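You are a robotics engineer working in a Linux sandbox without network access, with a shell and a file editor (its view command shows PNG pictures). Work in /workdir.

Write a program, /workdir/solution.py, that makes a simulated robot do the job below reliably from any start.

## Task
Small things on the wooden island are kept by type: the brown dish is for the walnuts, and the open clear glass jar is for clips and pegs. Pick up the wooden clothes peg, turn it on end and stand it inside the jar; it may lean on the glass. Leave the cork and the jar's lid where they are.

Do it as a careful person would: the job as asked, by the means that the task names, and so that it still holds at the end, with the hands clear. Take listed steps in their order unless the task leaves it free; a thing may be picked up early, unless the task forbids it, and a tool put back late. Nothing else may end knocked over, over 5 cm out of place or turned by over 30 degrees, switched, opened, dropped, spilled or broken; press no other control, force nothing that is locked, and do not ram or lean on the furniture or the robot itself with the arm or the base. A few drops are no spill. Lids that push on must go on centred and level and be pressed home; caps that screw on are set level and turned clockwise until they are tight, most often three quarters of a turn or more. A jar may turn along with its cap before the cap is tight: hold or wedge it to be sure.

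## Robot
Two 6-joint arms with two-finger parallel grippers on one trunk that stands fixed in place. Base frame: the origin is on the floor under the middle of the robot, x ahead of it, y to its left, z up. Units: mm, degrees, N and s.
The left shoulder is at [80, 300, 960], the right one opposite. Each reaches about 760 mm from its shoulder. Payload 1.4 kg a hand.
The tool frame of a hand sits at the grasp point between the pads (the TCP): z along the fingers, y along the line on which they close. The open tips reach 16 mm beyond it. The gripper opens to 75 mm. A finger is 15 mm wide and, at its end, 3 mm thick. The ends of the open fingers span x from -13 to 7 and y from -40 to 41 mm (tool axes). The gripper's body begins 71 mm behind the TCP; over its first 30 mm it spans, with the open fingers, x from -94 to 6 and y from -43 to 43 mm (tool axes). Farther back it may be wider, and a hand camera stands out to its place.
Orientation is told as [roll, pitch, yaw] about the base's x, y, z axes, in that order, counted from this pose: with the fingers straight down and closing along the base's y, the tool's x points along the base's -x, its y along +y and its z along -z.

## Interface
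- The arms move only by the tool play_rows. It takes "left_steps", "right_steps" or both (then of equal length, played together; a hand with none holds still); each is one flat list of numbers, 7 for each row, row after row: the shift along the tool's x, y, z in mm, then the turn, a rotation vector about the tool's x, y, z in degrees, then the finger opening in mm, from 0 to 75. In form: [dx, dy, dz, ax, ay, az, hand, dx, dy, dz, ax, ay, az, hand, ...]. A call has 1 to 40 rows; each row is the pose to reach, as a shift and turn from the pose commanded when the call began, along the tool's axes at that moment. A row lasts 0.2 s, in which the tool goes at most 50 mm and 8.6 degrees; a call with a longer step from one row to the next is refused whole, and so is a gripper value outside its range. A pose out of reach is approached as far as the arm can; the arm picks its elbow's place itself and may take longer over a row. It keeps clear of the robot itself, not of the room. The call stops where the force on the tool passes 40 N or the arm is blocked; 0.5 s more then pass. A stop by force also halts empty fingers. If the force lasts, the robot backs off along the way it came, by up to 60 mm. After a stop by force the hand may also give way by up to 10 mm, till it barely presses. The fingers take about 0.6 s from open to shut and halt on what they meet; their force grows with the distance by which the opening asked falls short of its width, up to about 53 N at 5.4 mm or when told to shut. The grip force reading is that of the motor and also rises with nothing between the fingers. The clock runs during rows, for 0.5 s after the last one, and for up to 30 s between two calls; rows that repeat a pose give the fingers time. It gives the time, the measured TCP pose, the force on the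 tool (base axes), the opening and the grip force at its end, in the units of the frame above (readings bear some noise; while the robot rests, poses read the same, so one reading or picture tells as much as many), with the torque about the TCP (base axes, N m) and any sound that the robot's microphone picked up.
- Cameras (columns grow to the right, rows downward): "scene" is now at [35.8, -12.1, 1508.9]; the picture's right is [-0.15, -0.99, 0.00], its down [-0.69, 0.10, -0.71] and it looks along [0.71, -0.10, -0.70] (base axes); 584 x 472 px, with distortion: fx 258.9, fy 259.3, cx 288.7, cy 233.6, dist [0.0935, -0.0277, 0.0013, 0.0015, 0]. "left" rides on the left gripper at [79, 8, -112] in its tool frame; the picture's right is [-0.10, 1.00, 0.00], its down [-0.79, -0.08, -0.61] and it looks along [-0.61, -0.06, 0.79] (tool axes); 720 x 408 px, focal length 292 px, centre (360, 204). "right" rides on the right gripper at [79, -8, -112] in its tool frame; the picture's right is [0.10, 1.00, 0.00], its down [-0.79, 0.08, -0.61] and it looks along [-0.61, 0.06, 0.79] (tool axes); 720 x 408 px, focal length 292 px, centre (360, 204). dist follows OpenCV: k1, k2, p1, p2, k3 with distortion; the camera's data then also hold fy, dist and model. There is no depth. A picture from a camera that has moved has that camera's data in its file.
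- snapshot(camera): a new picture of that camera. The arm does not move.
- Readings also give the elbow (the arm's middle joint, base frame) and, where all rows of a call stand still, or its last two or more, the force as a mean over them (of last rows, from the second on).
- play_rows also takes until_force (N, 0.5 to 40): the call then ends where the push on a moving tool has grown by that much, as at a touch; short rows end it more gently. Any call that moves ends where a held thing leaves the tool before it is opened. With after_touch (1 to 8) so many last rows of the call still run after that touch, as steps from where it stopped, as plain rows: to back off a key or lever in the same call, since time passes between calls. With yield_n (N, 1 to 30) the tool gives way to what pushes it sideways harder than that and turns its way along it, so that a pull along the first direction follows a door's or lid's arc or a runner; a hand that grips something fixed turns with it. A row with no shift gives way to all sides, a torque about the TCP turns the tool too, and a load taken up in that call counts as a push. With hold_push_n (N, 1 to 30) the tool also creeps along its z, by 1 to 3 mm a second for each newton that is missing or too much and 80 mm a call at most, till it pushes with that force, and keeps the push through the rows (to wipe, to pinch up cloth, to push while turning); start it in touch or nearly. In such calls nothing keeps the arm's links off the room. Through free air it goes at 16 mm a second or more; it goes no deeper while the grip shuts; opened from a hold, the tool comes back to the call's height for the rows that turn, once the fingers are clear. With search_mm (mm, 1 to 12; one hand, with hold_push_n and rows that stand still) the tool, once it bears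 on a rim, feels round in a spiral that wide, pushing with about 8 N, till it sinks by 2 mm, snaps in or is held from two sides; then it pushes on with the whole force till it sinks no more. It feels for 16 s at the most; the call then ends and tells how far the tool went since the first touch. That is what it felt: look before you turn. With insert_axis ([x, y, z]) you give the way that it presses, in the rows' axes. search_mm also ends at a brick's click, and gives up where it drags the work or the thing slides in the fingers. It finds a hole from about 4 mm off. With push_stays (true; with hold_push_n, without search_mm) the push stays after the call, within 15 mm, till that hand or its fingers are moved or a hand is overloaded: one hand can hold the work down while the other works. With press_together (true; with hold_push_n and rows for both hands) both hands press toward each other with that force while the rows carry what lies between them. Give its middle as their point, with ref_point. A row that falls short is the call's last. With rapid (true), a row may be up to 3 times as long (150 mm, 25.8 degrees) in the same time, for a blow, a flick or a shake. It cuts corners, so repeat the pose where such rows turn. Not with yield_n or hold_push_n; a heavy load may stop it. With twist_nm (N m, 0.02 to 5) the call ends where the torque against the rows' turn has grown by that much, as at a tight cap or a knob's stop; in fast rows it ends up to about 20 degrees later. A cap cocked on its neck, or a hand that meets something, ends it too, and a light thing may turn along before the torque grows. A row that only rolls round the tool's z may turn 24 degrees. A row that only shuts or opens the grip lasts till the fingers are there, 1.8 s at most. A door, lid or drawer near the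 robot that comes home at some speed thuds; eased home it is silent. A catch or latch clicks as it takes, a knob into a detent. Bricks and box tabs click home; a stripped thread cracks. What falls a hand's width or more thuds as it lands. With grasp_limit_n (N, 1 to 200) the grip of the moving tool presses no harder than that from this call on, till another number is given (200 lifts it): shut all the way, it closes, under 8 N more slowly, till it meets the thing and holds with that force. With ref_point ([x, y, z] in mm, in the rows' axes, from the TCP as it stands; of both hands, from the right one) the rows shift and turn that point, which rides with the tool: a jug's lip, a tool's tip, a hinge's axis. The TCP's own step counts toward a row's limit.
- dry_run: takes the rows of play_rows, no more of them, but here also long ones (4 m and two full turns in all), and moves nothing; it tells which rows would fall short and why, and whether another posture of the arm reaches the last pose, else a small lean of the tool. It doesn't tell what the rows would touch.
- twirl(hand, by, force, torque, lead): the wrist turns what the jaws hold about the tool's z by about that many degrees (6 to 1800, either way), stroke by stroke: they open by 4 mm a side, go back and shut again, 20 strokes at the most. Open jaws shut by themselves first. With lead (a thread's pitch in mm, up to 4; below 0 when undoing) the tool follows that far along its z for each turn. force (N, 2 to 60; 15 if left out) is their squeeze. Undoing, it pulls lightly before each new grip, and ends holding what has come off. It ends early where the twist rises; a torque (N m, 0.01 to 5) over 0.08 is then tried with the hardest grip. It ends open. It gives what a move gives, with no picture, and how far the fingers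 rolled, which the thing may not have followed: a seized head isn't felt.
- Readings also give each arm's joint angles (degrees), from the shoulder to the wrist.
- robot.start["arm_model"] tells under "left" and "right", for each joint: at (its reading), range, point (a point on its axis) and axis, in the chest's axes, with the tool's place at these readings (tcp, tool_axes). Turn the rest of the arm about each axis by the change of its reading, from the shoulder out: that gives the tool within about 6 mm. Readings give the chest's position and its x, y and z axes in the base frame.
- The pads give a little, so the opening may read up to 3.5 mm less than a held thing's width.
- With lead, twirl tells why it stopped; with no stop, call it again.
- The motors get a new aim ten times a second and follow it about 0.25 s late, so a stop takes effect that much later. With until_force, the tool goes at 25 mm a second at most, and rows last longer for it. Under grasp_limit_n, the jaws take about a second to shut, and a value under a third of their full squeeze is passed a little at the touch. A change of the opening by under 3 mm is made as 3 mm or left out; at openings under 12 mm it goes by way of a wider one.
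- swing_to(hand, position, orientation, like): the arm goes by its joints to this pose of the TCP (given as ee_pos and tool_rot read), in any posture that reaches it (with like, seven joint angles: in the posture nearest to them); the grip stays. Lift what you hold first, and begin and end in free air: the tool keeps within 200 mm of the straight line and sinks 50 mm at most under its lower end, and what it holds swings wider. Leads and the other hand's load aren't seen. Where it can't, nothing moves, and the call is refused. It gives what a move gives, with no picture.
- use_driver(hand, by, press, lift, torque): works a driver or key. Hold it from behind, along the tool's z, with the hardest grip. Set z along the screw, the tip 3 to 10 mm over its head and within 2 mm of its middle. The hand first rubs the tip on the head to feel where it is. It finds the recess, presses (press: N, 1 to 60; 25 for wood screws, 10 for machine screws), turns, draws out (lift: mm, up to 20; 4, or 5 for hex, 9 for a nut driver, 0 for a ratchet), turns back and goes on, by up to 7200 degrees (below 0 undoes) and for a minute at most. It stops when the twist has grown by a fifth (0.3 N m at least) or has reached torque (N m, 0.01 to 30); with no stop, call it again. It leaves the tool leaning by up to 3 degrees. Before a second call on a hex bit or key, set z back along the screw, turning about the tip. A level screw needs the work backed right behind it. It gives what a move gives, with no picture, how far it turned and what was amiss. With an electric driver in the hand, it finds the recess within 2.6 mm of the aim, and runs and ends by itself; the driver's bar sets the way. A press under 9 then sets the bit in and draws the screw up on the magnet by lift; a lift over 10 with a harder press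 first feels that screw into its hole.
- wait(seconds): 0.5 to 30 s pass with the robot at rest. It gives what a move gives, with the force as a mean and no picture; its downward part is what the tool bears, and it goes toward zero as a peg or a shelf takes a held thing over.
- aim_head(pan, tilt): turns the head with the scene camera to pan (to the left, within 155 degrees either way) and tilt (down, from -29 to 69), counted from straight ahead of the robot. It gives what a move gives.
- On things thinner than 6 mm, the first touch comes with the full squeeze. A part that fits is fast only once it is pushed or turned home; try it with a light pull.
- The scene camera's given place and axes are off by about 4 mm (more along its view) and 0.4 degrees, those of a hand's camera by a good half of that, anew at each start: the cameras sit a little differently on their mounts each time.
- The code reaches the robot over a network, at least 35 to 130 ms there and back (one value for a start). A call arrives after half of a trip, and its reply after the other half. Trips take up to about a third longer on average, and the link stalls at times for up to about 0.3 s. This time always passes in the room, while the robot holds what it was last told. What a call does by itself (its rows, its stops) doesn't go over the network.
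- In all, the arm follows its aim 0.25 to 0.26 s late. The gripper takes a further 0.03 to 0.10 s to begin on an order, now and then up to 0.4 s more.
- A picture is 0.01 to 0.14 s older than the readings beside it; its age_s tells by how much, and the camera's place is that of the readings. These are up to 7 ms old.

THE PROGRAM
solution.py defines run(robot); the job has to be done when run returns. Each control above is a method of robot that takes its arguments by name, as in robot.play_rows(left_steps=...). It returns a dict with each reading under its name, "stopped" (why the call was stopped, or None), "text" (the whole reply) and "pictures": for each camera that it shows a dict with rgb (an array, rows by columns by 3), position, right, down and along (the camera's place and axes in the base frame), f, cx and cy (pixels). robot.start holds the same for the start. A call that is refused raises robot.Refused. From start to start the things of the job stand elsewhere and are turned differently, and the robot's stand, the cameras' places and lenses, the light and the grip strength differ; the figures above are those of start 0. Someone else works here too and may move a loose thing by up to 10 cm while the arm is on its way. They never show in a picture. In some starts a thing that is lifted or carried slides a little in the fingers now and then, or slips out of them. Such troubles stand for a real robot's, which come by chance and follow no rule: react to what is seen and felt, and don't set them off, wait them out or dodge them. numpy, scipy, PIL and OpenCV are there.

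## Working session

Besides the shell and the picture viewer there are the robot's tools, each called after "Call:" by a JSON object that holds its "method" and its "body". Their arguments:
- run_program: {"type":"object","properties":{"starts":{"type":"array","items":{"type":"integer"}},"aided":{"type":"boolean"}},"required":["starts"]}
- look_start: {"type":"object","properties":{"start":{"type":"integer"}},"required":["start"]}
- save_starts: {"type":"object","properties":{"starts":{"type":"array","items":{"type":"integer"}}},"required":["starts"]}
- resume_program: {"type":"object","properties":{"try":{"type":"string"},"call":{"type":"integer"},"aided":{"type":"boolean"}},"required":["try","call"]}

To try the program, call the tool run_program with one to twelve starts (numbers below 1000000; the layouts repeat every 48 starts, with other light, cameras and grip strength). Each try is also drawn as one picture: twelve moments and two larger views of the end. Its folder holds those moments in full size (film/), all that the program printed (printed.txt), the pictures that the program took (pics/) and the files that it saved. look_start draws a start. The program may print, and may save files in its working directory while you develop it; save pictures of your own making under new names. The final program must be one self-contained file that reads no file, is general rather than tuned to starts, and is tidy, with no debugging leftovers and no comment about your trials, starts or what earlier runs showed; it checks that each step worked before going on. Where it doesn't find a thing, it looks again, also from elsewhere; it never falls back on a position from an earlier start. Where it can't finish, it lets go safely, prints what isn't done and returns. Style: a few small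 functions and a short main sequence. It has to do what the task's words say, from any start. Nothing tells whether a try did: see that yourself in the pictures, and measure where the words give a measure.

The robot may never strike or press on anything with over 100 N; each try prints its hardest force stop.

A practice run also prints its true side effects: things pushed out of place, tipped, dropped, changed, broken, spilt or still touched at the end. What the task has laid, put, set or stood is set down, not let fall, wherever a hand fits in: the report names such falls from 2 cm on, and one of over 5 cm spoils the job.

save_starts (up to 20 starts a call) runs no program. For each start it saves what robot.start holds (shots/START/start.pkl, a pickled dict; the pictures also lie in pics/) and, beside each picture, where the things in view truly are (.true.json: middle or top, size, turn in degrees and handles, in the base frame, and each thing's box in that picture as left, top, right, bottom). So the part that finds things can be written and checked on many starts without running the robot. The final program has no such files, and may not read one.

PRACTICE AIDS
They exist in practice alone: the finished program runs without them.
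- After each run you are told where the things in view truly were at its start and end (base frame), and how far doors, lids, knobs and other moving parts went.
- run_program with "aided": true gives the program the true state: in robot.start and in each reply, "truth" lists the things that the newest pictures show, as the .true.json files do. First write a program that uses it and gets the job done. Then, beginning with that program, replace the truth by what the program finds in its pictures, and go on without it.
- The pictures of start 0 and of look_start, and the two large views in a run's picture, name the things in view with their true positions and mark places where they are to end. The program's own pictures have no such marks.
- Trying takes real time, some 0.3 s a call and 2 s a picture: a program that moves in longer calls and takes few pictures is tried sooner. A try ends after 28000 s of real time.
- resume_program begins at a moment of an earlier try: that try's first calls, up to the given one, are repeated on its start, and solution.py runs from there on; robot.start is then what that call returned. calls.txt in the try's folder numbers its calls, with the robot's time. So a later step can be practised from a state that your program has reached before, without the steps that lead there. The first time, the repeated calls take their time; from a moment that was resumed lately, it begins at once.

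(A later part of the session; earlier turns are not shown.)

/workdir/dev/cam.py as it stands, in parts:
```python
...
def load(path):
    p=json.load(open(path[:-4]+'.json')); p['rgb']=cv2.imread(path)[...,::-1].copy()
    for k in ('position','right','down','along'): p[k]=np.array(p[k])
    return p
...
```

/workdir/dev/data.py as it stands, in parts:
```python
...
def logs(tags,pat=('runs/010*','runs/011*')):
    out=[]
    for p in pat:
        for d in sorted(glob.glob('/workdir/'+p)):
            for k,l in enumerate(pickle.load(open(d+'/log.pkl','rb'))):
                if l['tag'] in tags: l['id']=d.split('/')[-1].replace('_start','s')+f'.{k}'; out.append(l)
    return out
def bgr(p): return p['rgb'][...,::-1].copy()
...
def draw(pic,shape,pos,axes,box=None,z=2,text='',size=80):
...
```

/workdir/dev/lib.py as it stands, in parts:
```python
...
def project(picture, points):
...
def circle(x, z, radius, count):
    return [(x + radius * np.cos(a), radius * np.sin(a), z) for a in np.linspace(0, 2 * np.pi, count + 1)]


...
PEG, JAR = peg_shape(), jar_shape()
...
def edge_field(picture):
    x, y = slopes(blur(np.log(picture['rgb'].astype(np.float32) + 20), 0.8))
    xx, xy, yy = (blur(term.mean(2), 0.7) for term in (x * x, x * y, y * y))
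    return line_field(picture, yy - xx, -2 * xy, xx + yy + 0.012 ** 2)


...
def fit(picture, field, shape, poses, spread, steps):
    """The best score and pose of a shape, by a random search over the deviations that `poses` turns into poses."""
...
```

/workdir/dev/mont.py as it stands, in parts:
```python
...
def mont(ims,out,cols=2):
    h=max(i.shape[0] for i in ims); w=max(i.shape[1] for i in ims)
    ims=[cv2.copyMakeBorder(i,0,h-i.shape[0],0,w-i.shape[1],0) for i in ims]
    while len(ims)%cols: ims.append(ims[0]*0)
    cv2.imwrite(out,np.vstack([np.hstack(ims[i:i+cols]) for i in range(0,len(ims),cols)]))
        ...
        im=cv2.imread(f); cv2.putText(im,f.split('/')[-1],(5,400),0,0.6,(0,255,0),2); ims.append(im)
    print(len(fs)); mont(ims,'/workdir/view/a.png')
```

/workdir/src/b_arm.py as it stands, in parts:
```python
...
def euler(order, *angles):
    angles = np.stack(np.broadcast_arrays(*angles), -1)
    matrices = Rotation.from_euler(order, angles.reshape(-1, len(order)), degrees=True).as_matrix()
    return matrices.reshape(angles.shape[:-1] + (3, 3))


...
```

Call:
{"method": "run_program", "body": {"starts": [14,15,16,17,18,19,20,21,22,23,24,25], "aided": true}}

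```text
start 14: the program ran to its end; ended at 193 s after 84 calls; force stops 0; side effects: none; picture: runs/017_start14/film.png
truly, at the start (base frame, mm): clothes peg middle [473.0, 152.0, 925.0], turned 114.0 degrees; nut jar top [568.0, 137.0, 924.0], turned -61.0 degrees; cork middle [495.0, 350.0, 939.0], turned 90.0 degrees; nut cracker lever middle [460.0, -243.0, 1062.0], turned to -31.9 degrees (shut -32.0, open 9.0); nut jar middle [568.0, 137.0, 964.0], turned -61.0 degrees; nut cracker middle [460.0, -250.0, 957.0], turned -90.0 degrees; jar lid middle [660.0, 250.0, 927.0], turned 90.0 degrees; walnut middle [639.0, -302.0, 944.0], turned 113.0 degrees
truly, at the end (base frame, mm): clothes peg middle [574.0, 135.0, 959.0], turned -18.0 degrees; nut jar top [568.0, 137.0, 924.0], turned -61.0 degrees; nut cracker lever middle [460.0, -243.0, 1062.0], turned to -31.9 degrees (shut -32.0, open 9.0); nut cracker middle [460.0, -250.0, 957.0], turned -90.0 degrees; cork middle [495.0, 350.0, 939.0], turned 90.0 degrees; nut jar middle [568.0, 137.0, 964.0], turned -61.0 degrees; walnut middle [639.0, -302.0, 944.0], turned 113.0 degrees; walnut middle [660.0, -266.0, 944.0], turned 113.0 degrees; side plate middle [660.0, -290.0, 932.0], turned 95.0 degrees; walnut middle [681.0, -302.0, 944.0], turned 103.0 degrees; jar lid middle [660.0, 250.0, 927.0], turned 90.0 degrees
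truly, parts that move: nut cracker lever turns from -32 (shut) to 9 (open) degrees: -31.9 at the start, -31.9 to -31.9 on the way, -31.9 at the end
Looking again, since the peg is not where it was.
The peg stands in the jar.

start 15: the program ran to its end; ended at 186 s after 81 calls; force stops 0; side effects: none; picture: runs/017_start15/film.png
truly, at the start (base frame, mm): clothes peg middle [513.0, -109.0, 925.0], turned 175.0 degrees; nut jar top [589.0, -212.0, 924.0], turned -90.0 degrees; nut cracker lever middle [460.0, -493.0, 1062.0], turned to -31.9 degrees (shut -32.0, open 9.0); nut cracker middle [460.0, -500.0, 957.0], turned -90.0 degrees; cork middle [534.0, 100.0, 939.0], turned 90.0 degrees; walnut middle [639.0, -552.0, 944.0], turned 113.0 degrees; nut jar middle [589.0, -212.0, 964.0], turned -90.0 degrees; walnut middle [660.0, -516.0, 944.0], turned 113.0 degrees; side plate middle [660.0, -540.0, 932.0], turned 95.0 degrees
truly, at the end (base frame, mm): clothes peg middle [594.0, -212.0, 959.0], turned 8.0 degrees; nut jar top [589.0, -212.0, 924.0], turned -90.0 degrees; nut cracker lever middle [460.0, -493.0, 1062.0], turned to -31.9 degrees (shut -32.0, open 9.0); nut jar middle [589.0, -212.0, 964.0], turned -90.0 degrees; nut cracker middle [460.0, -500.0, 957.0], turned -90.0 degrees; cork middle [534.0, 100.0, 939.0], turned 90.0 degrees; walnut middle [660.0, -516.0, 944.0], turned 113.0 degrees; walnut middle [639.0, -552.0, 944.0], turned 113.0 degrees
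truly, parts that move: nut cracker lever turns from -32 (shut) to 9 (open) degrees: -31.9 at the start, -31.9 to -31.9 on the way, -31.9 at the end
The peg stands in the jar.

start 16: the program ran to its end; ended at 144 s after 66 calls; force stops 0; side effects: none; picture: runs/017_start16/film.png
truly, at the start (base frame, mm): clothes peg middle [430.0, 13.0, 925.0], turned 35.0 degrees; nut jar top [584.0, -74.0, 924.0], turned -42.0 degrees; cork middle [450.0, 260.0, 939.0], turned 90.0 degrees; nut cracker lever middle [460.0, -293.0, 1062.0], turned to -31.9 degrees (shut -32.0, open 9.0); nut cracker middle [460.0, -300.0, 957.0], turned -90.0 degrees; jar lid middle [660.0, 200.0, 927.0], turned 90.0 degrees; walnut middle [639.0, -352.0, 944.0], turned 113.0 degrees
truly, at the end (base frame, mm): clothes peg middle [595.0, -85.0, 959.0], turned -10.0 degrees; nut jar top [599.0, -81.0, 924.0], turned -49.0 degrees; nut cracker lever middle [460.0, -293.0, 1062.0], turned to -31.9 degrees (shut -32.0, open 9.0); cork middle [450.0, 260.0, 939.0], turned 90.0 degrees; nut cracker middle [460.0, -300.0, 957.0], turned -90.0 degrees; walnut middle [639.0, -352.0, 944.0], turned 113.0 degrees; walnut middle [660.0, -316.0, 944.0], turned 113.0 degrees; side plate middle [660.0, -340.0, 932.0], turned 95.0 degrees; nut jar middle [599.0, -81.0, 964.0], turned -49.0 degrees; jar lid middle [660.0, 200.0, 927.0], turned 90.0 degrees; walnut middle [681.0, -352.0, 944.0], turned 103.0 degrees
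truly, parts that move: nut cracker lever turns from -32 (shut) to 9 (open) degrees: -31.9 at the start, -31.9 to -31.9 on the way, -31.9 at the end
Looking again, since the left arm was stopped: stopped in row 6 (left hand): the held thing left the tool; the commanded pose is now the measured one.
The peg stands in the jar.

start 17: the program ran to its end; ended at 168 s after 78 calls; force stops 0; side effects: none; picture: runs/017_start17/film.png
truly, at the start (base frame, mm): clothes peg middle [530.0, 51.0, 925.0], turned -175.0 degrees; nut jar top [577.0, -22.0, 924.0], turned 58.0 degrees; cork middle [450.0, 132.0, 939.0], turned 90.0 degrees; nut cracker lever middle [460.0, -343.0, 1062.0], turned to -31.9 degrees (shut -32.0, open 9.0); nut cracker middle [460.0, -350.0, 957.0], turned -90.0 degrees; jar lid middle [660.0, 150.0, 927.0], turned 90.0 degrees; walnut middle [639.0, -402.0, 944.0], turned 113.0 degrees; nut jar middle [577.0, -22.0, 964.0], turned 58.0 degrees; side plate middle [660.0, -390.0, 932.0], turned 95.0 degrees; walnut middle [660.0, -366.0, 944.0], turned 113.0 degrees
truly, at the end (base frame, mm): clothes peg middle [585.0, -18.0, 960.0], turned 17.0 degrees; nut jar top [577.0, -22.0, 924.0], turned 57.0 degrees; nut cracker lever middle [460.0, -343.0, 1062.0], turned to -31.9 degrees (shut -32.0, open 9.0); nut cracker middle [460.0, -350.0, 957.0], turned -90.0 degrees; cork middle [450.0, 132.0, 939.0], turned 90.0 degrees; walnut middle [639.0, -402.0, 944.0], turned 113.0 degrees; walnut middle [660.0, -366.0, 944.0], turned 113.0 degrees; side plate middle [660.0, -390.0, 932.0], turned 95.0 degrees; walnut middle [681.0, -402.0, 944.0], turned 103.0 degrees; nut jar middle [577.0, -22.0, 964.0], turned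 57.0 degrees; jar lid middle [660.0, 150.0, 927.0], turned 90.0 degrees
truly, parts that move: nut cracker lever turns from -32 (shut) to 9 (open) degrees: -31.9 at the start, -31.9 to -31.9 on the way, -31.9 at the end
The peg stands in the jar.

start 18: the program ran to its end; ended at 108 s after 48 calls; force stops 0; side effects: none; picture: runs/017_start18/film.png
truly, at the start (base frame, mm): clothes peg middle [489.0, 192.0, 925.0], turned -73.0 degrees; nut jar top [609.0, 64.0, 924.0], turned 163.0 degrees; nut cracker lever middle [510.0, -293.0, 1062.0], turned to -31.9 degrees (shut -32.0, open 9.0); nut cracker middle [510.0, -300.0, 957.0], turned -90.0 degrees; nut jar middle [609.0, 64.0, 964.0], turned 163.0 degrees; jar lid middle [710.0, 200.0, 927.0], turned 90.0 degrees
truly, at the end (base frame, mm): clothes peg middle [614.0, 64.0, 959.0], turned 158.0 degrees; nut jar top [609.0, 64.0, 924.0], turned 164.0 degrees; nut cracker lever middle [510.0, -293.0, 1062.0], turned to -31.9 degrees (shut -32.0, open 9.0); cork middle [500.0, 417.0, 939.0], turned 90.0 degrees; nut cracker middle [510.0, -300.0, 957.0], turned -90.0 degrees; nut jar middle [609.0, 64.0, 964.0], turned 164.0 degrees; walnut middle [689.0, -352.0, 944.0], turned 113.0 degrees; walnut middle [710.0, -316.0, 944.0], turned 113.0 degrees
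truly, parts that move: nut cracker lever turns from -32 (shut) to 9 (open) degrees: -31.9 at the start, -31.9 to -31.9 on the way, -31.9 at the end
The peg stands in the jar.

start 19: the program ran to its end; ended at 227 s after 99 calls; force stops 0; side effects: none; picture: runs/017_start19/film.png
truly, at the start (base frame, mm): clothes peg middle [490.0, -114.0, 925.0], turned -166.0 degrees; nut jar top [615.0, -225.0, 924.0], turned -71.0 degrees; nut cracker lever middle [460.0, -493.0, 1062.0], turned to -31.9 degrees (shut -32.0, open 9.0); nut cracker middle [460.0, -500.0, 957.0], turned -90.0 degrees; cork middle [508.0, 100.0, 939.0], turned 90.0 degrees; walnut middle [639.0, -552.0, 944.0], turned 113.0 degrees; walnut middle [660.0, -516.0, 944.0], turned 113.0 degrees; side plate middle [660.0, -540.0, 932.0], turned 95.0 degrees; nut jar middle [615.0, -225.0, 964.0], turned -71.0 degrees
truly, at the end (base frame, mm): clothes peg middle [623.0, -227.0, 960.0], turned 8.0 degrees; nut jar top [615.0, -225.0, 924.0], turned -72.0 degrees; nut cracker lever middle [460.0, -493.0, 1062.0], turned to -31.9 degrees (shut -32.0, open 9.0); nut cracker middle [460.0, -500.0, 957.0], turned -90.0 degrees; nut jar middle [615.0, -225.0, 964.0], turned -72.0 degrees; cork middle [508.0, 100.0, 939.0], turned 90.0 degrees
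truly, parts that move: nut cracker lever turns from -32 (shut) to 9 (open) degrees: -31.9 at the start, -31.9 to -31.9 on the way, -31.9 at the end
Looking again, since the right arm was stopped: stopped in row 5 (right hand): the held thing left the tool; the commanded pose is now the measured one.
The peg stands in the jar.

start 20: the program ran to its end; ended at 103 s after 50 calls; force stops 0; side effects: none; picture: runs/017_start20/film.png
truly, at the start (base frame, mm): clothes peg middle [574.0, 112.0, 925.0], turned 18.0 degrees; nut jar top [541.0, -94.0, 924.0], turned 155.0 degrees; cork middle [450.0, 300.0, 939.0], turned 90.0 degrees; nut cracker lever middle [460.0, -343.0, 1062.0], turned to -31.9 degrees (shut -32.0, open 9.0); nut cracker middle [460.0, -350.0, 957.0], turned -90.0 degrees; jar lid middle [660.0, 150.0, 927.0], turned 90.0 degrees; walnut middle [639.0, -402.0, 944.0], turned 113.0 degrees; side plate middle [660.0, -390.0, 932.0], turned 95.0 degrees; walnut middle [660.0, -366.0, 944.0], turned 113.0 degrees
truly, at the end (base frame, mm): clothes peg middle [545.0, -89.0, 960.0], turned -127.0 degrees; nut jar top [541.0, -94.0, 924.0], turned 155.0 degrees; nut cracker lever middle [460.0, -343.0, 1062.0], turned to -31.9 degrees (shut -32.0, open 9.0); cork middle [450.0, 300.0, 939.0], turned 90.0 degrees; nut cracker middle [460.0, -350.0, 957.0], turned -90.0 degrees; nut jar middle [541.0, -94.0, 964.0], turned 155.0 degrees; walnut middle [639.0, -402.0, 944.0], turned 113.0 degrees; walnut middle [660.0, -366.0, 944.0], turned 113.0 degrees; side plate middle [660.0, -390.0, 932.0], turned 95.0 degrees; walnut middle [681.0, -402.0, 944.0], turned 103.0 degrees; jar lid middle [660.0, 150.0, 927.0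], turned 90.0 degrees
truly, parts that move: nut cracker lever turns from -32 (shut) to 9 (open) degrees: -31.9 at the start, -31.9 to -31.9 on the way, -31.9 at the end
The peg stands in the jar.

start 21: the program ran to its end; ended at 148 s after 67 calls; force stops 0; side effects: none; picture: runs/017_start21/film.png
truly, at the start (base frame, mm): clothes peg middle [585.0, 162.0, 925.0], turned 26.0 degrees; nut jar top [443.0, 38.0, 924.0], turned 60.0 degrees; cork middle [404.0, 400.0, 939.0], turned 90.0 degrees; nut jar middle [443.0, 38.0, 964.0], turned 60.0 degrees; nut cracker lever middle [460.0, -193.0, 1062.0], turned to -31.9 degrees (shut -32.0, open 9.0); nut cracker middle [460.0, -200.0, 957.0], turned -90.0 degrees; jar lid middle [660.0, 300.0, 927.0], turned 90.0 degrees
truly, at the end (base frame, mm): clothes peg middle [449.0, 37.0, 959.0], turned 145.0 degrees; nut jar top [443.0, 38.0, 924.0], turned 60.0 degrees; nut cracker lever middle [460.0, -193.0, 1062.0], turned to -31.9 degrees (shut -32.0, open 9.0); cork middle [404.0, 400.0, 939.0], turned 90.0 degrees; nut cracker middle [460.0, -200.0, 957.0], turned -90.0 degrees; nut jar middle [443.0, 38.0, 964.0], turned 60.0 degrees; walnut middle [639.0, -252.0, 944.0], turned 113.0 degrees; jar lid middle [660.0, 300.0, 927.0], turned 90.0 degrees; walnut middle [660.0, -216.0, 944.0], turned 113.0 degrees; side plate middle [660.0, -240.0, 932.0], turned 95.0 degrees; walnut middle [681.0, -252.0, 944.0], turned 103.0 degrees
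truly, parts that move: nut cracker lever turns from -32 (shut) to 9 (open) degrees: -31.9 at the start, -31.9 to -31.9 on the way, -31.9 at the end
The peg stands in the jar.

start 22: the program ran to its end; ended at 138 s after 59 calls; force stops 0; side effects: none; picture: runs/017_start22/film.png
truly, at the start (base frame, mm): clothes peg middle [439.0, 63.0, 925.0], turned -110.0 degrees; nut jar top [533.0, -10.0, 924.0], turned -51.0 degrees; cork middle [450.0, 195.0, 939.0], turned 90.0 degrees; nut cracker lever middle [460.0, -343.0, 1062.0], turned to -31.9 degrees (shut -32.0, open 9.0); nut cracker middle [460.0, -350.0, 957.0], turned -90.0 degrees; nut jar middle [533.0, -10.0, 964.0], turned -51.0 degrees; jar lid middle [660.0, 150.0, 927.0], turned 90.0 degrees; walnut middle [639.0, -402.0, 944.0], turned 113.0 degrees; side plate middle [660.0, -390.0, 932.0], turned 95.0 degrees; walnut middle [660.0, -366.0, 944.0], turned 113.0 degrees
truly, at the end (base frame, mm): clothes peg middle [536.0, -12.0, 958.0], turned 150.0 degrees; nut jar top [534.0, -9.0, 924.0], turned -49.0 degrees; nut cracker lever middle [460.0, -343.0, 1062.0], turned to -31.9 degrees (shut -32.0, open 9.0); cork middle [450.0, 195.0, 939.0], turned 90.0 degrees; nut cracker middle [460.0, -350.0, 957.0], turned -90.0 degrees; walnut middle [639.0, -402.0, 944.0], turned 113.0 degrees; walnut middle [660.0, -366.0, 944.0], turned 113.0 degrees; side plate middle [660.0, -390.0, 932.0], turned 95.0 degrees; nut jar middle [534.0, -9.0, 964.0], turned -49.0 degrees; walnut middle [681.0, -402.0, 944.0], turned 103.0 degrees; jar lid middle [660.0, 150.0, 927.0], turned 90.0 degrees
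truly, parts that move: nut cracker lever turns from -32 (shut) to 9 (open) degrees: -31.9 at the start, -31.9 to -31.9 on the way, -31.9 at the end
Looking again, since the peg is not where it was.
The peg stands in the jar.

start 23: the program ran to its end; ended at 163 s after 75 calls; force stops 0; side effects: none; picture: runs/017_start23/film.png
truly, at the start (base frame, mm): clothes peg middle [571.0, 14.0, 925.0], turned 1.0 degrees; nut jar top [468.0, -69.0, 924.0], turned -71.0 degrees; nut cracker lever middle [460.0, -393.0, 1062.0], turned to -31.9 degrees (shut -32.0, open 9.0); nut cracker middle [460.0, -400.0, 957.0], turned -90.0 degrees; cork middle [520.0, 200.0, 939.0], turned 90.0 degrees; walnut middle [639.0, -452.0, 944.0], turned 113.0 degrees; nut jar middle [468.0, -69.0, 964.0], turned -71.0 degrees; jar lid middle [660.0, 100.0, 927.0], turned 90.0 degrees; walnut middle [660.0, -416.0, 944.0], turned 113.0 degrees; side plate middle [660.0, -440.0, 932.0], turned 95.0 degrees; walnut middle [681.0, -452.0, 944.0], turned 103.0 degrees
truly, at the end (base frame, mm): clothes peg middle [473.0, -73.0, 959.0], turned 138.0 degrees; nut jar top [468.0, -69.0, 924.0], turned -70.0 degrees; nut cracker lever middle [460.0, -393.0, 1062.0], turned to -31.9 degrees (shut -32.0, open 9.0); nut cracker middle [460.0, -400.0, 957.0], turned -90.0 degrees; cork middle [520.0, 200.0, 939.0], turned 90.0 degrees; nut jar middle [468.0, -69.0, 964.0], turned -70.0 degrees; walnut middle [639.0, -452.0, 944.0], turned 113.0 degrees; walnut middle [660.0, -416.0, 944.0], turned 113.0 degrees; side plate middle [660.0, -440.0, 932.0], turned 95.0 degrees; walnut middle [681.0, -452.0, 944.0], turned 103.0 degrees
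truly, parts that move: nut cracker lever turns from -32 (shut) to 9 (open) degrees: -31.9 at the start, -31.9 to -31.9 on the way, -31.9 at the end
The peg stands in the jar.

start 24: the program ran to its end; ended at 203 s after 87 calls; force stops 0; side effects: none; picture: runs/017_start24/film.png
truly, at the start (base frame, mm): clothes peg middle [503.0, 93.0, 925.0], turned 57.0 degrees; nut jar top [503.0, -75.0, 924.0], turned 16.0 degrees; cork middle [450.0, 237.0, 939.0], turned 90.0 degrees; nut cracker lever middle [460.0, -393.0, 1062.0], turned to -31.9 degrees (shut -32.0, open 9.0); nut cracker middle [460.0, -400.0, 957.0], turned -90.0 degrees; walnut middle [639.0, -452.0, 944.0], turned 113.0 degrees; jar lid middle [660.0, 100.0, 927.0], turned 90.0 degrees; walnut middle [660.0, -416.0, 944.0], turned 113.0 degrees; side plate middle [660.0, -440.0, 932.0], turned 95.0 degrees; nut jar middle [503.0, -75.0, 964.0], turned 16.0 degrees; walnut middle [681.0, -452.0, 944.0], turned 103.0 degrees
truly, at the end (base frame, mm): clothes peg middle [509.0, -80.0, 960.0], turned 148.0 degrees; nut jar top [502.0, -76.0, 924.0], turned 15.0 degrees; nut cracker lever middle [460.0, -393.0, 1062.0], turned to -31.9 degrees (shut -32.0, open 9.0); cork middle [450.0, 237.0, 939.0], turned 90.0 degrees; nut cracker middle [460.0, -400.0, 957.0], turned -90.0 degrees; nut jar middle [502.0, -76.0, 964.0], turned 15.0 degrees; walnut middle [639.0, -452.0, 944.0], turned 113.0 degrees; walnut middle [660.0, -416.0, 944.0], turned 113.0 degrees; side plate middle [660.0, -440.0, 932.0], turned 95.0 degrees; walnut middle [681.0, -452.0, 944.0], turned 103.0 degrees
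truly, parts that move: nut cracker lever turns from -32 (shut) to 9 (open) degrees: -31.9 at the start, -31.9 to -31.9 on the way, -31.9 at the end
Looking again, since the peg is not where it was.
The peg stands in the jar.

start 25: the program ran to its end; ended at 189 s after 85 calls; force stops 0; side effects: none; picture: runs/017_start25/film.png
truly, at the start (base frame, mm): clothes peg middle [539.0, 39.0, 925.0], turned -56.0 degrees; nut jar top [760.0, -16.0, 924.0], turned -79.0 degrees; cork middle [600.0, 239.0, 939.0], turned 90.0 degrees; nut cracker middle [610.0, -250.0, 957.0], turned -90.0 degrees; nut cracker lever middle [610.0, -243.0, 1062.0], turned to -31.9 degrees (shut -32.0, open 9.0)
truly, at the end (base frame, mm): clothes peg middle [752.0, -14.0, 960.0], turned -25.0 degrees; nut jar top [760.0, -16.0, 924.0], turned -79.0 degrees; nut cracker lever middle [610.0, -243.0, 1062.0], turned to -31.9 degrees (shut -32.0, open 9.0); cork middle [600.0, 239.0, 939.0], turned 90.0 degrees; nut cracker middle [610.0, -250.0, 957.0], turned -90.0 degrees
truly, parts that move: nut cracker lever turns from -32 (shut) to 9 (open) degrees: -31.9 at the start, -31.9 to -31.9 on the way, -31.9 at the end
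Looking again, since the peg is not where it was.
The peg stands in the jar.
```

```bash
cd /workdir; grep -A45 -m1 "done pick_up" runs/017_start16/log.txt | cut -c1-170; echo; grep -E "^(FOUND|GRASP|FOOT|INJAR|SETBACK)" runs/017_start16/log.txt | cut -c1-150
```

```text
done pick_up
  #42 100.5 l n31 d150 [458.8, -47.6, 1095.5] [-3.9, 2.9, -5.1] 11.4 [41 30  0 49 53 90  0] 
 fit_jar 13 12 0.60 [ 577.4  -85.1 1029.1] | [584.0, -74.0, 924.0]
  #44 103.1 l n6 d89 [509.9, 24.1, 1093.8] [5.8, -4.3, 3.4] 11.4 [32 30  0 50 54 90  0] 
 fit_jar 14 12 0.56 [ 582.8  -82.4 1037.8] | [584.0, -74.0, 924.0]
 fit_peg 15 (6, 1.5) 0.51 [ 517.4   20.2 1065.1] az 144 el -82 | ([528.0, 23.0, 1038.0], 74.0, 89, [1002.0, 1075.0])
FOOT [44.5  1.1 46.5]
  #46 106.4 l n6 d98 [541.1, -58.4, 1134.2] [-5.3, 4.9, -4.7] 11.4 [37 39  0 36 43 90  0] 
  #47 108.0 l n5 d35 [562.9, -71.8, 1112.2] [-5.7, 4.5, -3.1] 11.4 [36 44  0 34 39 90  0] 
  #48 110.9 l n9 d49 [572.8, -77.2, 1060.7] [-7.9, 7.2, -4.8] 11.4 [36 51  0 30 41 90  0] 
  #49 111.9 l n2 d14 [573.3, -80.0, 1061.7] [11.2, -7.4, 5.1] 11.4 [36 50  0 31 40 90  0] 
  #50 112.9 l n2 d6 [573.1, -78.1, 1063.1] [6.6, -5.3, 2.9] 11.4 [36 49  0 33 39 90  0] 
 fit_jar 16 6 0.51 [ 591.7  -86.9 1032. ] | [594.0, -78.0, 924.0]
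  #52 116.6 l n11 d47 [586.4, -85.4, 1037.8] [-0.2, -0.5, 0.1] 11.4 [36 52  0 35 34 90  0] 
  #53 118.0 l n4 d8 [590.8, -86.1, 1031.2] [-8.6, 5.9, -3.1] 11.4 [36 52  0 35 33 89  0] 
  #54 119.2 l n2 d0 [590.9, -86.1, 1031.4] [-4.2, 2.6, -0.6] 19.4 [36 52  0 35 33 89  0] 
  #55 121.2 l n7 d40 [581.4, -79.9, 1050.1] [0.8, 1.0, -1.8] 19.4 [36 50  0 35 36 90  0] 
  #56 123.1 l n7 d63 [544.1, -50.3, 1094.8] [8.7, -6.9, 4.7] 19.4 [36 40  0 40 43 89  0] 
done stand_in_jar
  #57 127.3 l n18 d408 [355.2, 299.7, 1201.6] [2.4, -0.9, 2.9] 74.9 [  0 -13   0  72  82  75 -90] 
  #60 133.0 l n16 d327 [477.9, 12.1, 1107.5] [-2.5, 2.1, -3.1] 74.9 [34 37  0 30 72 90  0] 
 fit_jar 17 35 0.52 [ 597.2  -93.2 1037.4] | [599.0, -81.0, 924.0]
done survey
  #62 135.4 l n5 d68 [472.0, -54.6, 1095.6] [6.4, -5.6, 5.4] 74.9 [41 37  0 38 58 90  0] 
 fit_jar 18 12 0.58 [ 592.   -94.2 1030.6] | [599.0, -81.0, 924.0]
  #64 138.2 l n7 d90 [525.3, 17.9, 1097.4] [6.3, -3.8, 4.3] 74.9 [31 36  0 39 58 89  0] 
 fit_jar 19 12 0.53 [ 598.5  -89.9 1038.7] | [599.0, -81.0, 924.0]
 fit_peg 20 (2, 3) 0.41 [ 581.4 -100.5  981.8] az 155 el 65 | ([595.0, -85.0, 959.0], -10.0, 116, [924.0, 993.0])
 fit_peg 21 (2, 3) 0.42 [592.7 -96.7 990.2] az 156 el 57 | ([595.0, -85.0, 959.0], -10.0, 116, [924.0, 993.0])
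INJAR True ([595.0, -85.0, 959.0], -10.0, 116, [924.0, 993.0])
  #66 144.4 l n17 d342 [356.5, 299.1, 1199.4] [1.5, -0.3, 4.1] 74.9 [  0 -13   0  73  81  75 -90] 

FOUND 3 [430.  18. 920.] 40 [581.6 -86.3 920. ] | ([430.0, 13.0, 925.0], 35.0, 0, [920.0, 930.0])
GRASP left [  0. -10.  28.   0. -28.] None [ 36.5 -36.5  56.    8.   15.4]
SETBACK in pick_up the left arm was stopped: stopped in row 6 (left hand): the held thing left the tool; the commanded pose is now the measured one
FOUND 10 [414.  22. 920.] 31 [581.6 -85.8 920. ] | ([415.0, 15.0, 925.0], 26.0, 0, [920.0, 930.0])
GRASP left [  0.   0.  28.   0. -28.] None [ 37.5 -36.5  56.    8.   15.4]
FOOT [44.5  1.1 46.5]
INJAR True ([595.0, -85.0, 959.0], -10.0, 116, [924.0, 993.0])
```

```bash
cd /workdir; for s in 14 15 17 18 19 20 21 22 23 24 25; do echo == $s; grep -E "^(GRASP|FOOT|INJAR|SETBACK)" runs/017_start$s/log.txt | cut -c1-130; done
```

```text
== 14
GRASP left [180. -10.  30.   0. -28.] None [  1.2 -17.4  45.    8.   24.5]
SETBACK in pick_up the peg is not where it was
GRASP left [  0   9 -30   0   0] (array([479., 220., 920.]), 228.0) [  1.2 -17.5  45.    8.   24.5]
GRASP left [  0.   0.  30.   0. -28.] None [  1.2 -17.4  45.    8.   24.5]
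FOOT [56.5  0.2 48. ]
INJAR True ([574.0, 135.0, 959.0], -18.0, 68, [924.0, 995.0])
== 15
GRASP right [  0   0 -20   0   0] (array([ 437., -120.,  920.]), 144.0) [ 1.2 10.  45.   8.  24.5]
GRASP right [180.   0.  30.   0. -28.] None [ 1.2 10.  45.   8.  24.5]
FOOT [52.6 -1.8 54.8]
INJAR True ([594.0, -212.0, 959.0], 8.0, 65, [924.0, 994.0])
== 17
GRASP right [180   0 -40   0   8] (array([421.,  60., 920.]), 108.0) [ 1.2 28.3 45.   8.  24.5]
GRASP right [  0.   0.  30.   0. -28.] None [ 1.2 28.4 45.   8.  24.5]
FOOT [50.3  2.2 54.7]
INJAR True ([585.0, -18.0, 960.0], 17.0, 74, [924.0, 996.0])
== 18
GRASP left [180.   0.  30.   0. -28.] None [  3.7 -24.   46.    8.   23.5]
FOOT [58.4  1.1 42.3]
INJAR True ([614.0, 64.0, 959.0], 158.0, 66, [924.0, 994.0])
== 19
GRASP right [180   0 -15   0   0] (array([ 399., -120.,  920.]), 84.0) [ 1.2  7.4 45.   8.  24.5]
GRASP right [  0.   5.  30.   0. -28.] None [ 1.2  7.4 45.   8.  24.5]
SETBACK in stand_in_jar the right arm was stopped: stopped in row 5 (right hand): the held thing left the tool; the commanded pose
INJAR False ([419.0, -175.0, 925.0], -92.0, 0, [920.0, 930.0])
GRASP right [  0.  -5.  26.  -4. -28.] None [ 1.2  7.4 45.   8.  24.5]
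FOOT [55.6  0.5 53.4]
INJAR True ([623.0, -227.0, 960.0], 8.0, 72, [924.0, 995.0])
== 20
GRASP left [  0.  15.  30.   0. -28.] None [ 10.4 -39.4  49.    8.   20.8]
FOOT [56.  -0.2 48.6]
INJAR True ([545.0, -89.0, 960.0], -127.0, 90, [924.0, 996.0])
== 21
GRASP left [180  -9 -30   0   0] (array([523., 220., 920.]), 288.0) [  1.2 -34.3  45.    8.   24.5]
GRASP left [180.   5.  26.   0. -28.] None [  1.2 -34.3  45.    8.   24.5]
FOOT [56.   0.  44.9]
INJAR True ([449.0, 37.0, 959.0], 145.0, 66, [924.0, 994.0])
== 22
GRASP left [  0. -15.  30.  -8. -28.] None [  1.2 -33.7  45.    8.   24.5]
SETBACK in pick_up the peg is not where it was
GRASP left [180. -10.  22.   8. -28.] None [  1.2 -33.7  45.    8.   24.5]
FOOT [58.5 -0.1 39.5]
INJAR True ([536.0, -12.0, 958.0], 150.0, 61, [924.0, 992.0])
== 23
GRASP left [180 -18 -35   0  -8] (array([477.,  80., 920.]), 36.0) [  1.2 -42.2  45.    8.   24.5]
GRASP left [  0.   0.  30.   0. -28.] None [  1.2 -42.2  45.    8.   24.5]
FOOT [53.  -1.1 48.2]
INJAR True ([473.0, -73.0, 959.0], 138.0, 69, [924.0, 995.0])
== 24
GRASP left [  0. -15.  30.  -4. -28.] None [  1.2 -39.4  45.    8.   24.5]
SETBACK in pick_up the peg is not where it was
GRASP left [180  -9 -45   6   8] (array([537., 160., 920.]), 48.0) [  1.2 -39.4  45.    8.   24.5]
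GRASP left [  0.   0.  30.   0. -28.] None [  1.2 -39.4  45.    8.   24.5]
FOOT [55.9 -1.2 52.2]
INJAR True ([509.0, -80.0, 960.0], 148.0, 71, [924.0, 995.0])
== 25
GRASP left [  0   0 -30   0   0] (array([487., 160., 920.]), 96.0) [ 66.  -24.3  84.    0.   -1.4]
SETBACK in pick_up the peg is not where it was
GRASP left [  0   0 -45   0   0] (array([507., 160., 920.]), 228.0) [ 66.  -24.3  84.    0.   -1.4]
GRASP left [  0.   0.  12.  -4. -28.] None [ 62.4 -25.1  80.    0.    0. ]
FOOT [62.4 -2.1 31.2]
INJAR True ([752.0, -14.0, 960.0], -25.0, 109, [924.0, 995.0])
```

```bash
cd /workdir; cat dev/mont.py; cat > dev/v1.py <<'E'
from data import *
L=pickle.load(open(sys.argv[1]+'/log.pkl','rb'))
ims=[]
for k in map(int,sys.argv[2:]):
    l=L[k]
    pics=l['args'][0] if l['tag']=='peg' else [l['args'][0]]
    for p in pics:
        im=bgr(p)
        if l['tag']=='peg':
            s,c,d=l['out']
            for e,col in ((c+36*d,(0,0,255)),(c-36*d,(255,0,0))): cv2.circle(im,tuple(np.int32(project(pics[-1],e))),3,col,-1)
        else:
            for q in circle(0,0,27,24): cv2.circle(im,tuple(np.int32(project(p,l['out'][1]+q))),1,(255,0,0),-1)
        cv2.putText(im,f"{k} {l['out'][0]:.2f}",(5,18),0,0.6,(0,255,0),2); ims.append(im)
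while len(ims)%2: ims.append(ims[0]*0)
cv2.imwrite('/workdir/view/a.png',np.vstack([np.hstack(ims[i:i+2]) for i in range(0,len(ims),2)]))
E
cd dev; python v1.py ../runs/017_start16 15 16 12
```

```text
import cv2,glob,numpy as np,sys
def mont(ims,out,cols=2):
    h=max(i.shape[0] for i in ims); w=max(i.shape[1] for i in ims)
    ims=[cv2.copyMakeBorder(i,0,h-i.shape[0],0,w-i.shape[1],0) for i in ims]
    while len(ims)%cols: ims.append(ims[0]*0)
    cv2.imwrite(out,np.vstack([np.hstack(ims[i:i+cols]) for i in range(0,len(ims),cols)]))
if __name__=='__main__':
    fs=sorted(f for f in glob.glob(sys.argv[1]+'/pics/*.png') if 'scene' not in f and '000_' not in f)
    a,b=(int(sys.argv[2]),int(sys.argv[3])) if len(sys.argv)>2 else (0,99)
    ims=[]
    for f in fs[a:b]:
        im=cv2.imread(f); cv2.putText(im,f.split('/')[-1],(5,400),0,0.6,(0,255,0),2); ims.append(im)
    print(len(fs)); mont(ims,'/workdir/view/a.png')
```

View /workdir/view/a.png

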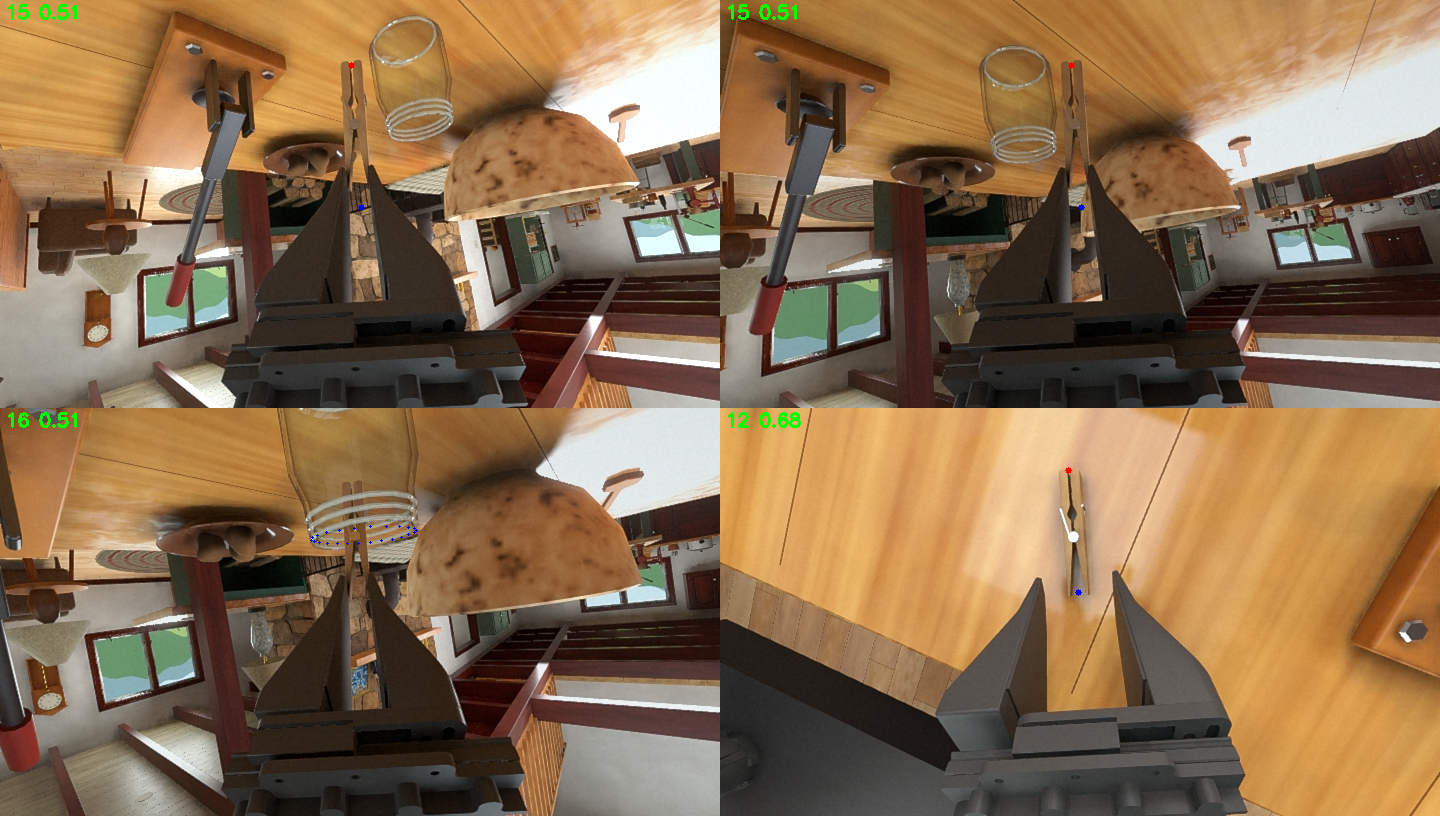

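```bash
cd /workdir/dev; cat > held.py <<'E'
from data import *
def held(pat=('runs/015*','runs/016*','runs/017*')):
    out=[]
    for l in logs(('peg',),pat):
        if len(l['args'])==5:
            pics,pivot,axes,spread,lever=l['args']
            p=pics[-1]; cam=np.column_stack([p['right'],p['down'],p['along']])
            out.append(l)
    return out
if __name__=='__main__':
    ims=[]
    for l in held():
        pics,pivot,axes,spread,lever=l['args']
        def poses(guess):
            turned = axes @ euler('ZYX', *guess[:, 3:6].T)
            lie = euler('ZX', 180 * (guess[:, 6] > 0), 90 * (np.abs(guess[:, 7]) > 1.2))
            return pivot + guess[:, :3] @ axes.T + lever * turned[..., 0], turned @ lie
        field = np.mean([edge_field(p) for p in pics], 0)
        s,c,A=fit(pics[-1], field, PEG, poses, (*spread, 1, 1), (1.5, 1.5, 1.5, 2, 2, 2, 0, 0))
        d=A[:,0]*np.sign(A[:,0]@axes[:,0]); dl=d@axes; foot=(c+36*d-pivot)@axes
        t=l['truth']['clothes peg']
        txt=f"{l['id']} {s:.2f} p{np.degrees(np.arcsin(-dl[2])):.0f} L{np.linalg.norm(foot):.0f}"
        print(txt,'jaws out' if A[:,0]@d>0 else 'tail out','flat' if abs(A[:,2]@axes[:,2])<0.5 else '','el',np.degrees(np.arcsin(-d[2])).round(),'true',t['tilt'],t['yaw'])
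        ims.append(draw(pics[-1],PEG,c,A,z=2,text=txt,size=75)[:, 50:250])
    mont(ims,'/workdir/view/a.png',9)
E
python held.py
```

```text
015s1.17 0.69 p4 L69 jaws out  el 66.0 true 63 -157.0
015s3.18 0.56 p1 L65 jaws out  el 66.0 true 65 -159.0
016s0.26 0.61 p6 L65 jaws out  el 65.0 true 66 -157.0
016s10.15 0.58 p-1 L61 jaws out  el 67.0 true 62 163.0
016s11.24 0.54 p33 L66 tail out  el 85.0 true 92 -148.0
016s11.35 0.68 p9 L66 tail out  el 70.0 true 59 20.0
016s12.15 0.51 p14 L60 jaws out  el 73.0 true 69 -155.0
016s13.35 0.61 p4 L66 tail out  el 70.0 true 67 50.0
016s2.23 0.60 p3 L66 jaws out  el 72.0 true 69 143.0
016s4.8 0.68 p8 L64 tail out  el 71.0 true 59 -24.0
016s5.9 0.62 p9 L67 tail out  el 78.0 true 65 -30.0
016s6.12 0.62 p7 L64 tail out  el 75.0 true 69 34.0
016s7.7 0.62 p2 L65 jaws out  el 58.0 true 58 -148.0
016s8.21 0.58 p0 L63 jaws out  el 72.0 true 71 140.0
016s9.18 0.54 p-8 L61 tail out flat el 64.0 true 79 154.0
017s14.20 0.63 p2 L66 tail out  el 68.0 true 69 -11.0
017s15.17 0.70 p8 L67 tail out  el 73.0 true 61 18.0
017s16.15 0.51 p7 L56 jaws out flat el 82.0 true 89 74.0
017s17.16 0.65 p9 L65 tail out  el 80.0 true 74 36.0
017s18.8 0.64 p-4 L65 jaws out  el 67.0 true 66 161.0
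017s19.27 0.67 p10 L69 tail out  el 74.0 true 70 9.0
017s20.8 0.59 p1 L66 jaws out  el 72.0 true 73 129.0
017s21.14 0.61 p3 L64 jaws out  el 57.0 true 55 151.0
017s22.14 0.59 p2 L64 jaws out  el 63.0 true 59 156.0
017s23.14 0.56 p3 L63 jaws out  el 68.0 true 67 140.0
017s24.21 0.59 p4 L68 jaws out  el 72.0 true 73 144.0
017s25.21 0.55 p6 L65 jaws out  el 72.0 true 67 157.0
```

View /workdir/view/a.png

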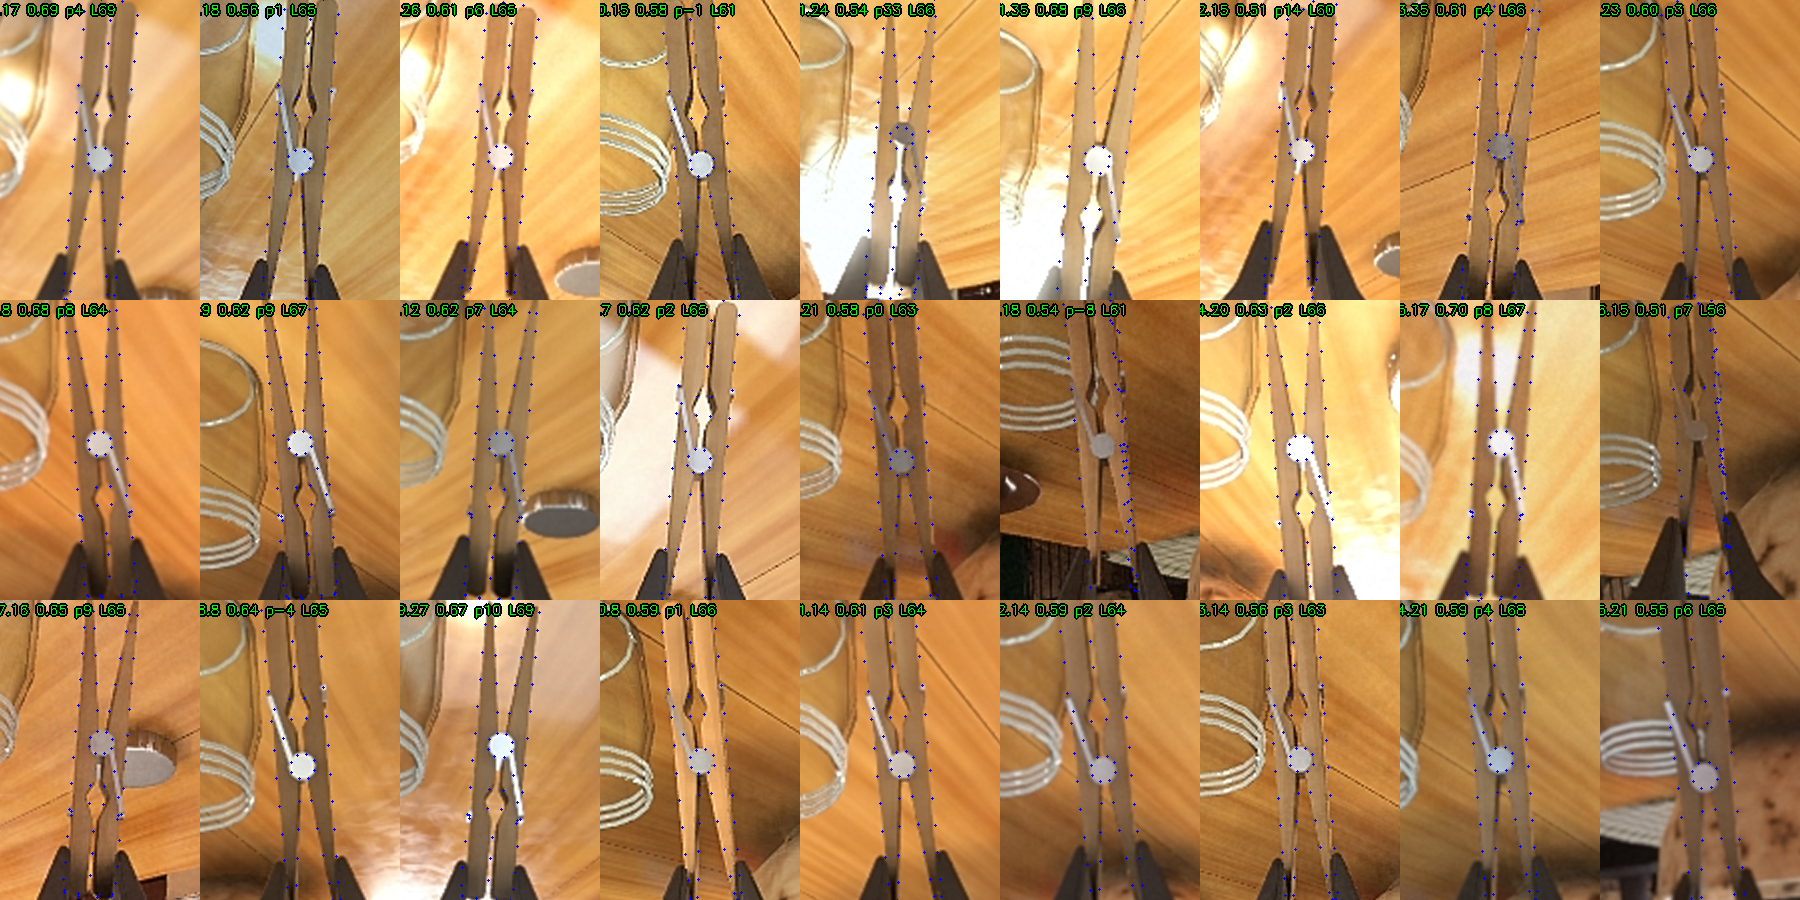

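```bash
cd /workdir/dev; cat > lie.py <<'E'
from data import *
from multiprocessing import Pool
def job(l):
    pics,pivot,axes,spread,*lever=l['args']; lever=lever[0] if lever else 0
    field = np.mean([edge_field(p) for p in pics], 0); out=[]
    for roll in (0,90):
        def poses(guess):
            turned = axes @ euler('ZYX', *guess[:, 3:6].T)
            return pivot + guess[:, :3] @ axes.T + lever * turned[..., 0], turned @ euler('ZX', 180 * (guess[:, 6] > 0), roll)
        s,c,A=fit(pics[-1], field, PEG, poses, (*spread, 1), (1.5, 1.5, 1.5, 2, 2, 2, 0))
        d=A[:,0]*np.sign(A[:,0]@axes[:,0])
        out.append((s,c,np.degrees(np.arcsin(-(d@axes)[2])),np.linalg.norm(c+36*d-pivot)))
    t=np.array(l['truth']['clothes peg']['centre'])
    kind={(6,6):'sight',(14,14):'look1',(6,5):'look2',(6,1.5):'held',(2,3):'injar'}[tuple(spread[:2])]
    true=np.linalg.norm((out[0][1]-t)[:2])<50
    return kind,true,l['id'],out
if __name__=='__main__':
    cv2.setNumThreads(1)
    L=logs(('peg',),('runs/015*','runs/016*','runs/017*')); print(len(L))
    with Pool(2) as p: R=p.map(job,L,chunksize=4)
    pickle.dump(R,open('lie.pkl','wb'))
    for kind in ('sight','look1','look2','held','injar'):
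        for true in (True,False):
            r=[x for x in R if x[0]==kind and x[1]==true]
            if not r: continue
            a=np.array([[x[3][0][0],x[3][1][0]] for x in r])
            print(kind,true,len(r),'side',np.percentile(a[:,0],[0,5,50,95,100]),'flat',np.percentile(a[:,1],[0,50,95,100]),'diff',np.sort(a[:,0]-a[:,1])[:5])
    for x in R:
        if x[0]=='held' and x[3][0][0]-x[3][1][0]<0.08: print(x[2],[(round(o[0],2),round(o[2]),round(o[3])) for o in x[3]])
E
OMP_NUM_THREADS=1 OPENBLAS_NUM_THREADS=1 python lie.py
```

```text
347
sight True 61 side [0.46 0.49 0.56 0.63 0.64] flat [0.45 0.55 0.59 0.6 ] diff [-0.07 -0.06 -0.05 -0.04 -0.04]
sight False 85 side [0.16 0.18 0.3  0.49 0.54] flat [0.14 0.33 0.5  0.57] diff [-0.19 -0.18 -0.17 -0.17 -0.16]
look1 True 58 side [0.45 0.47 0.62 0.67 0.7 ] flat [0.35 0.56 0.65 0.67] diff [-0.06 -0.05 -0.03 -0.02 -0.01]
look1 False 1 side [0.14 0.14 0.14 0.14 0.14] flat [0.38 0.38 0.38 0.38] diff [-0.24]
look2 True 48 side [0.3  0.5  0.62 0.7  0.71] flat [0.32 0.53 0.63 0.65] diff [-0.1  -0.04 -0.02  0.01  0.02]
look2 False 5 side [0.07 0.07 0.09 0.11 0.11] flat [0.07 0.12 0.27 0.29] diff [-0.2  -0.15 -0.02  0.    0.02]
held True 27 side [0.48 0.51 0.61 0.69 0.7 ] flat [0.47 0.53 0.59 0.59] diff [-0.04 -0.03  0.01  0.01  0.02]
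injar True 51 side [0.29 0.32 0.39 0.51 0.54] flat [0.36 0.44 0.55 0.59] diff [-0.1  -0.1  -0.08 -0.06 -0.06]
injar False 11 side [0.17 0.18 0.24 0.31 0.32] flat [0.15 0.23 0.3  0.3 ] diff [-0.04 -0.04 -0.02  0.    0.01]
015s3.18 [(np.float64(0.56), 1, 65), (np.float64(0.52), -8, 62)]
016s0.26 [(np.float64(0.61), 6, 65), (np.float64(0.53), -7, 60)]
016s11.24 [(np.float64(0.54), 33, 66), (np.float64(0.52), 14, 58)]
016s12.15 [(np.float64(0.51), 12, 60), (np.float64(0.49), -4, 52)]
016s13.35 [(np.float64(0.61), 5, 66), (np.float64(0.54), -9, 63)]
016s2.23 [(np.float64(0.6), 3, 66), (np.float64(0.56), -9, 61)]
016s6.12 [(np.float64(0.62), 7, 64), (np.float64(0.54), -10, 58)]
016s7.7 [(np.float64(0.62), 2, 65), (np.float64(0.57), -8, 61)]
016s8.21 [(np.float64(0.58), 0, 63), (np.float64(0.57), 1, 63)]
016s9.18 [(np.float64(0.51), 6, 67), (np.float64(0.55), -7, 61)]
017s16.15 [(np.float64(0.48), 13, 59), (np.float64(0.52), 1, 53)]
017s20.8 [(np.float64(0.59), 2, 66), (np.float64(0.58), -8, 62)]
017s23.14 [(np.float64(0.56), 3, 63), (np.float64(0.53), -7, 60)]
017s24.21 [(np.float64(0.59), 4, 68), (np.float64(0.53), -7, 64)]
```

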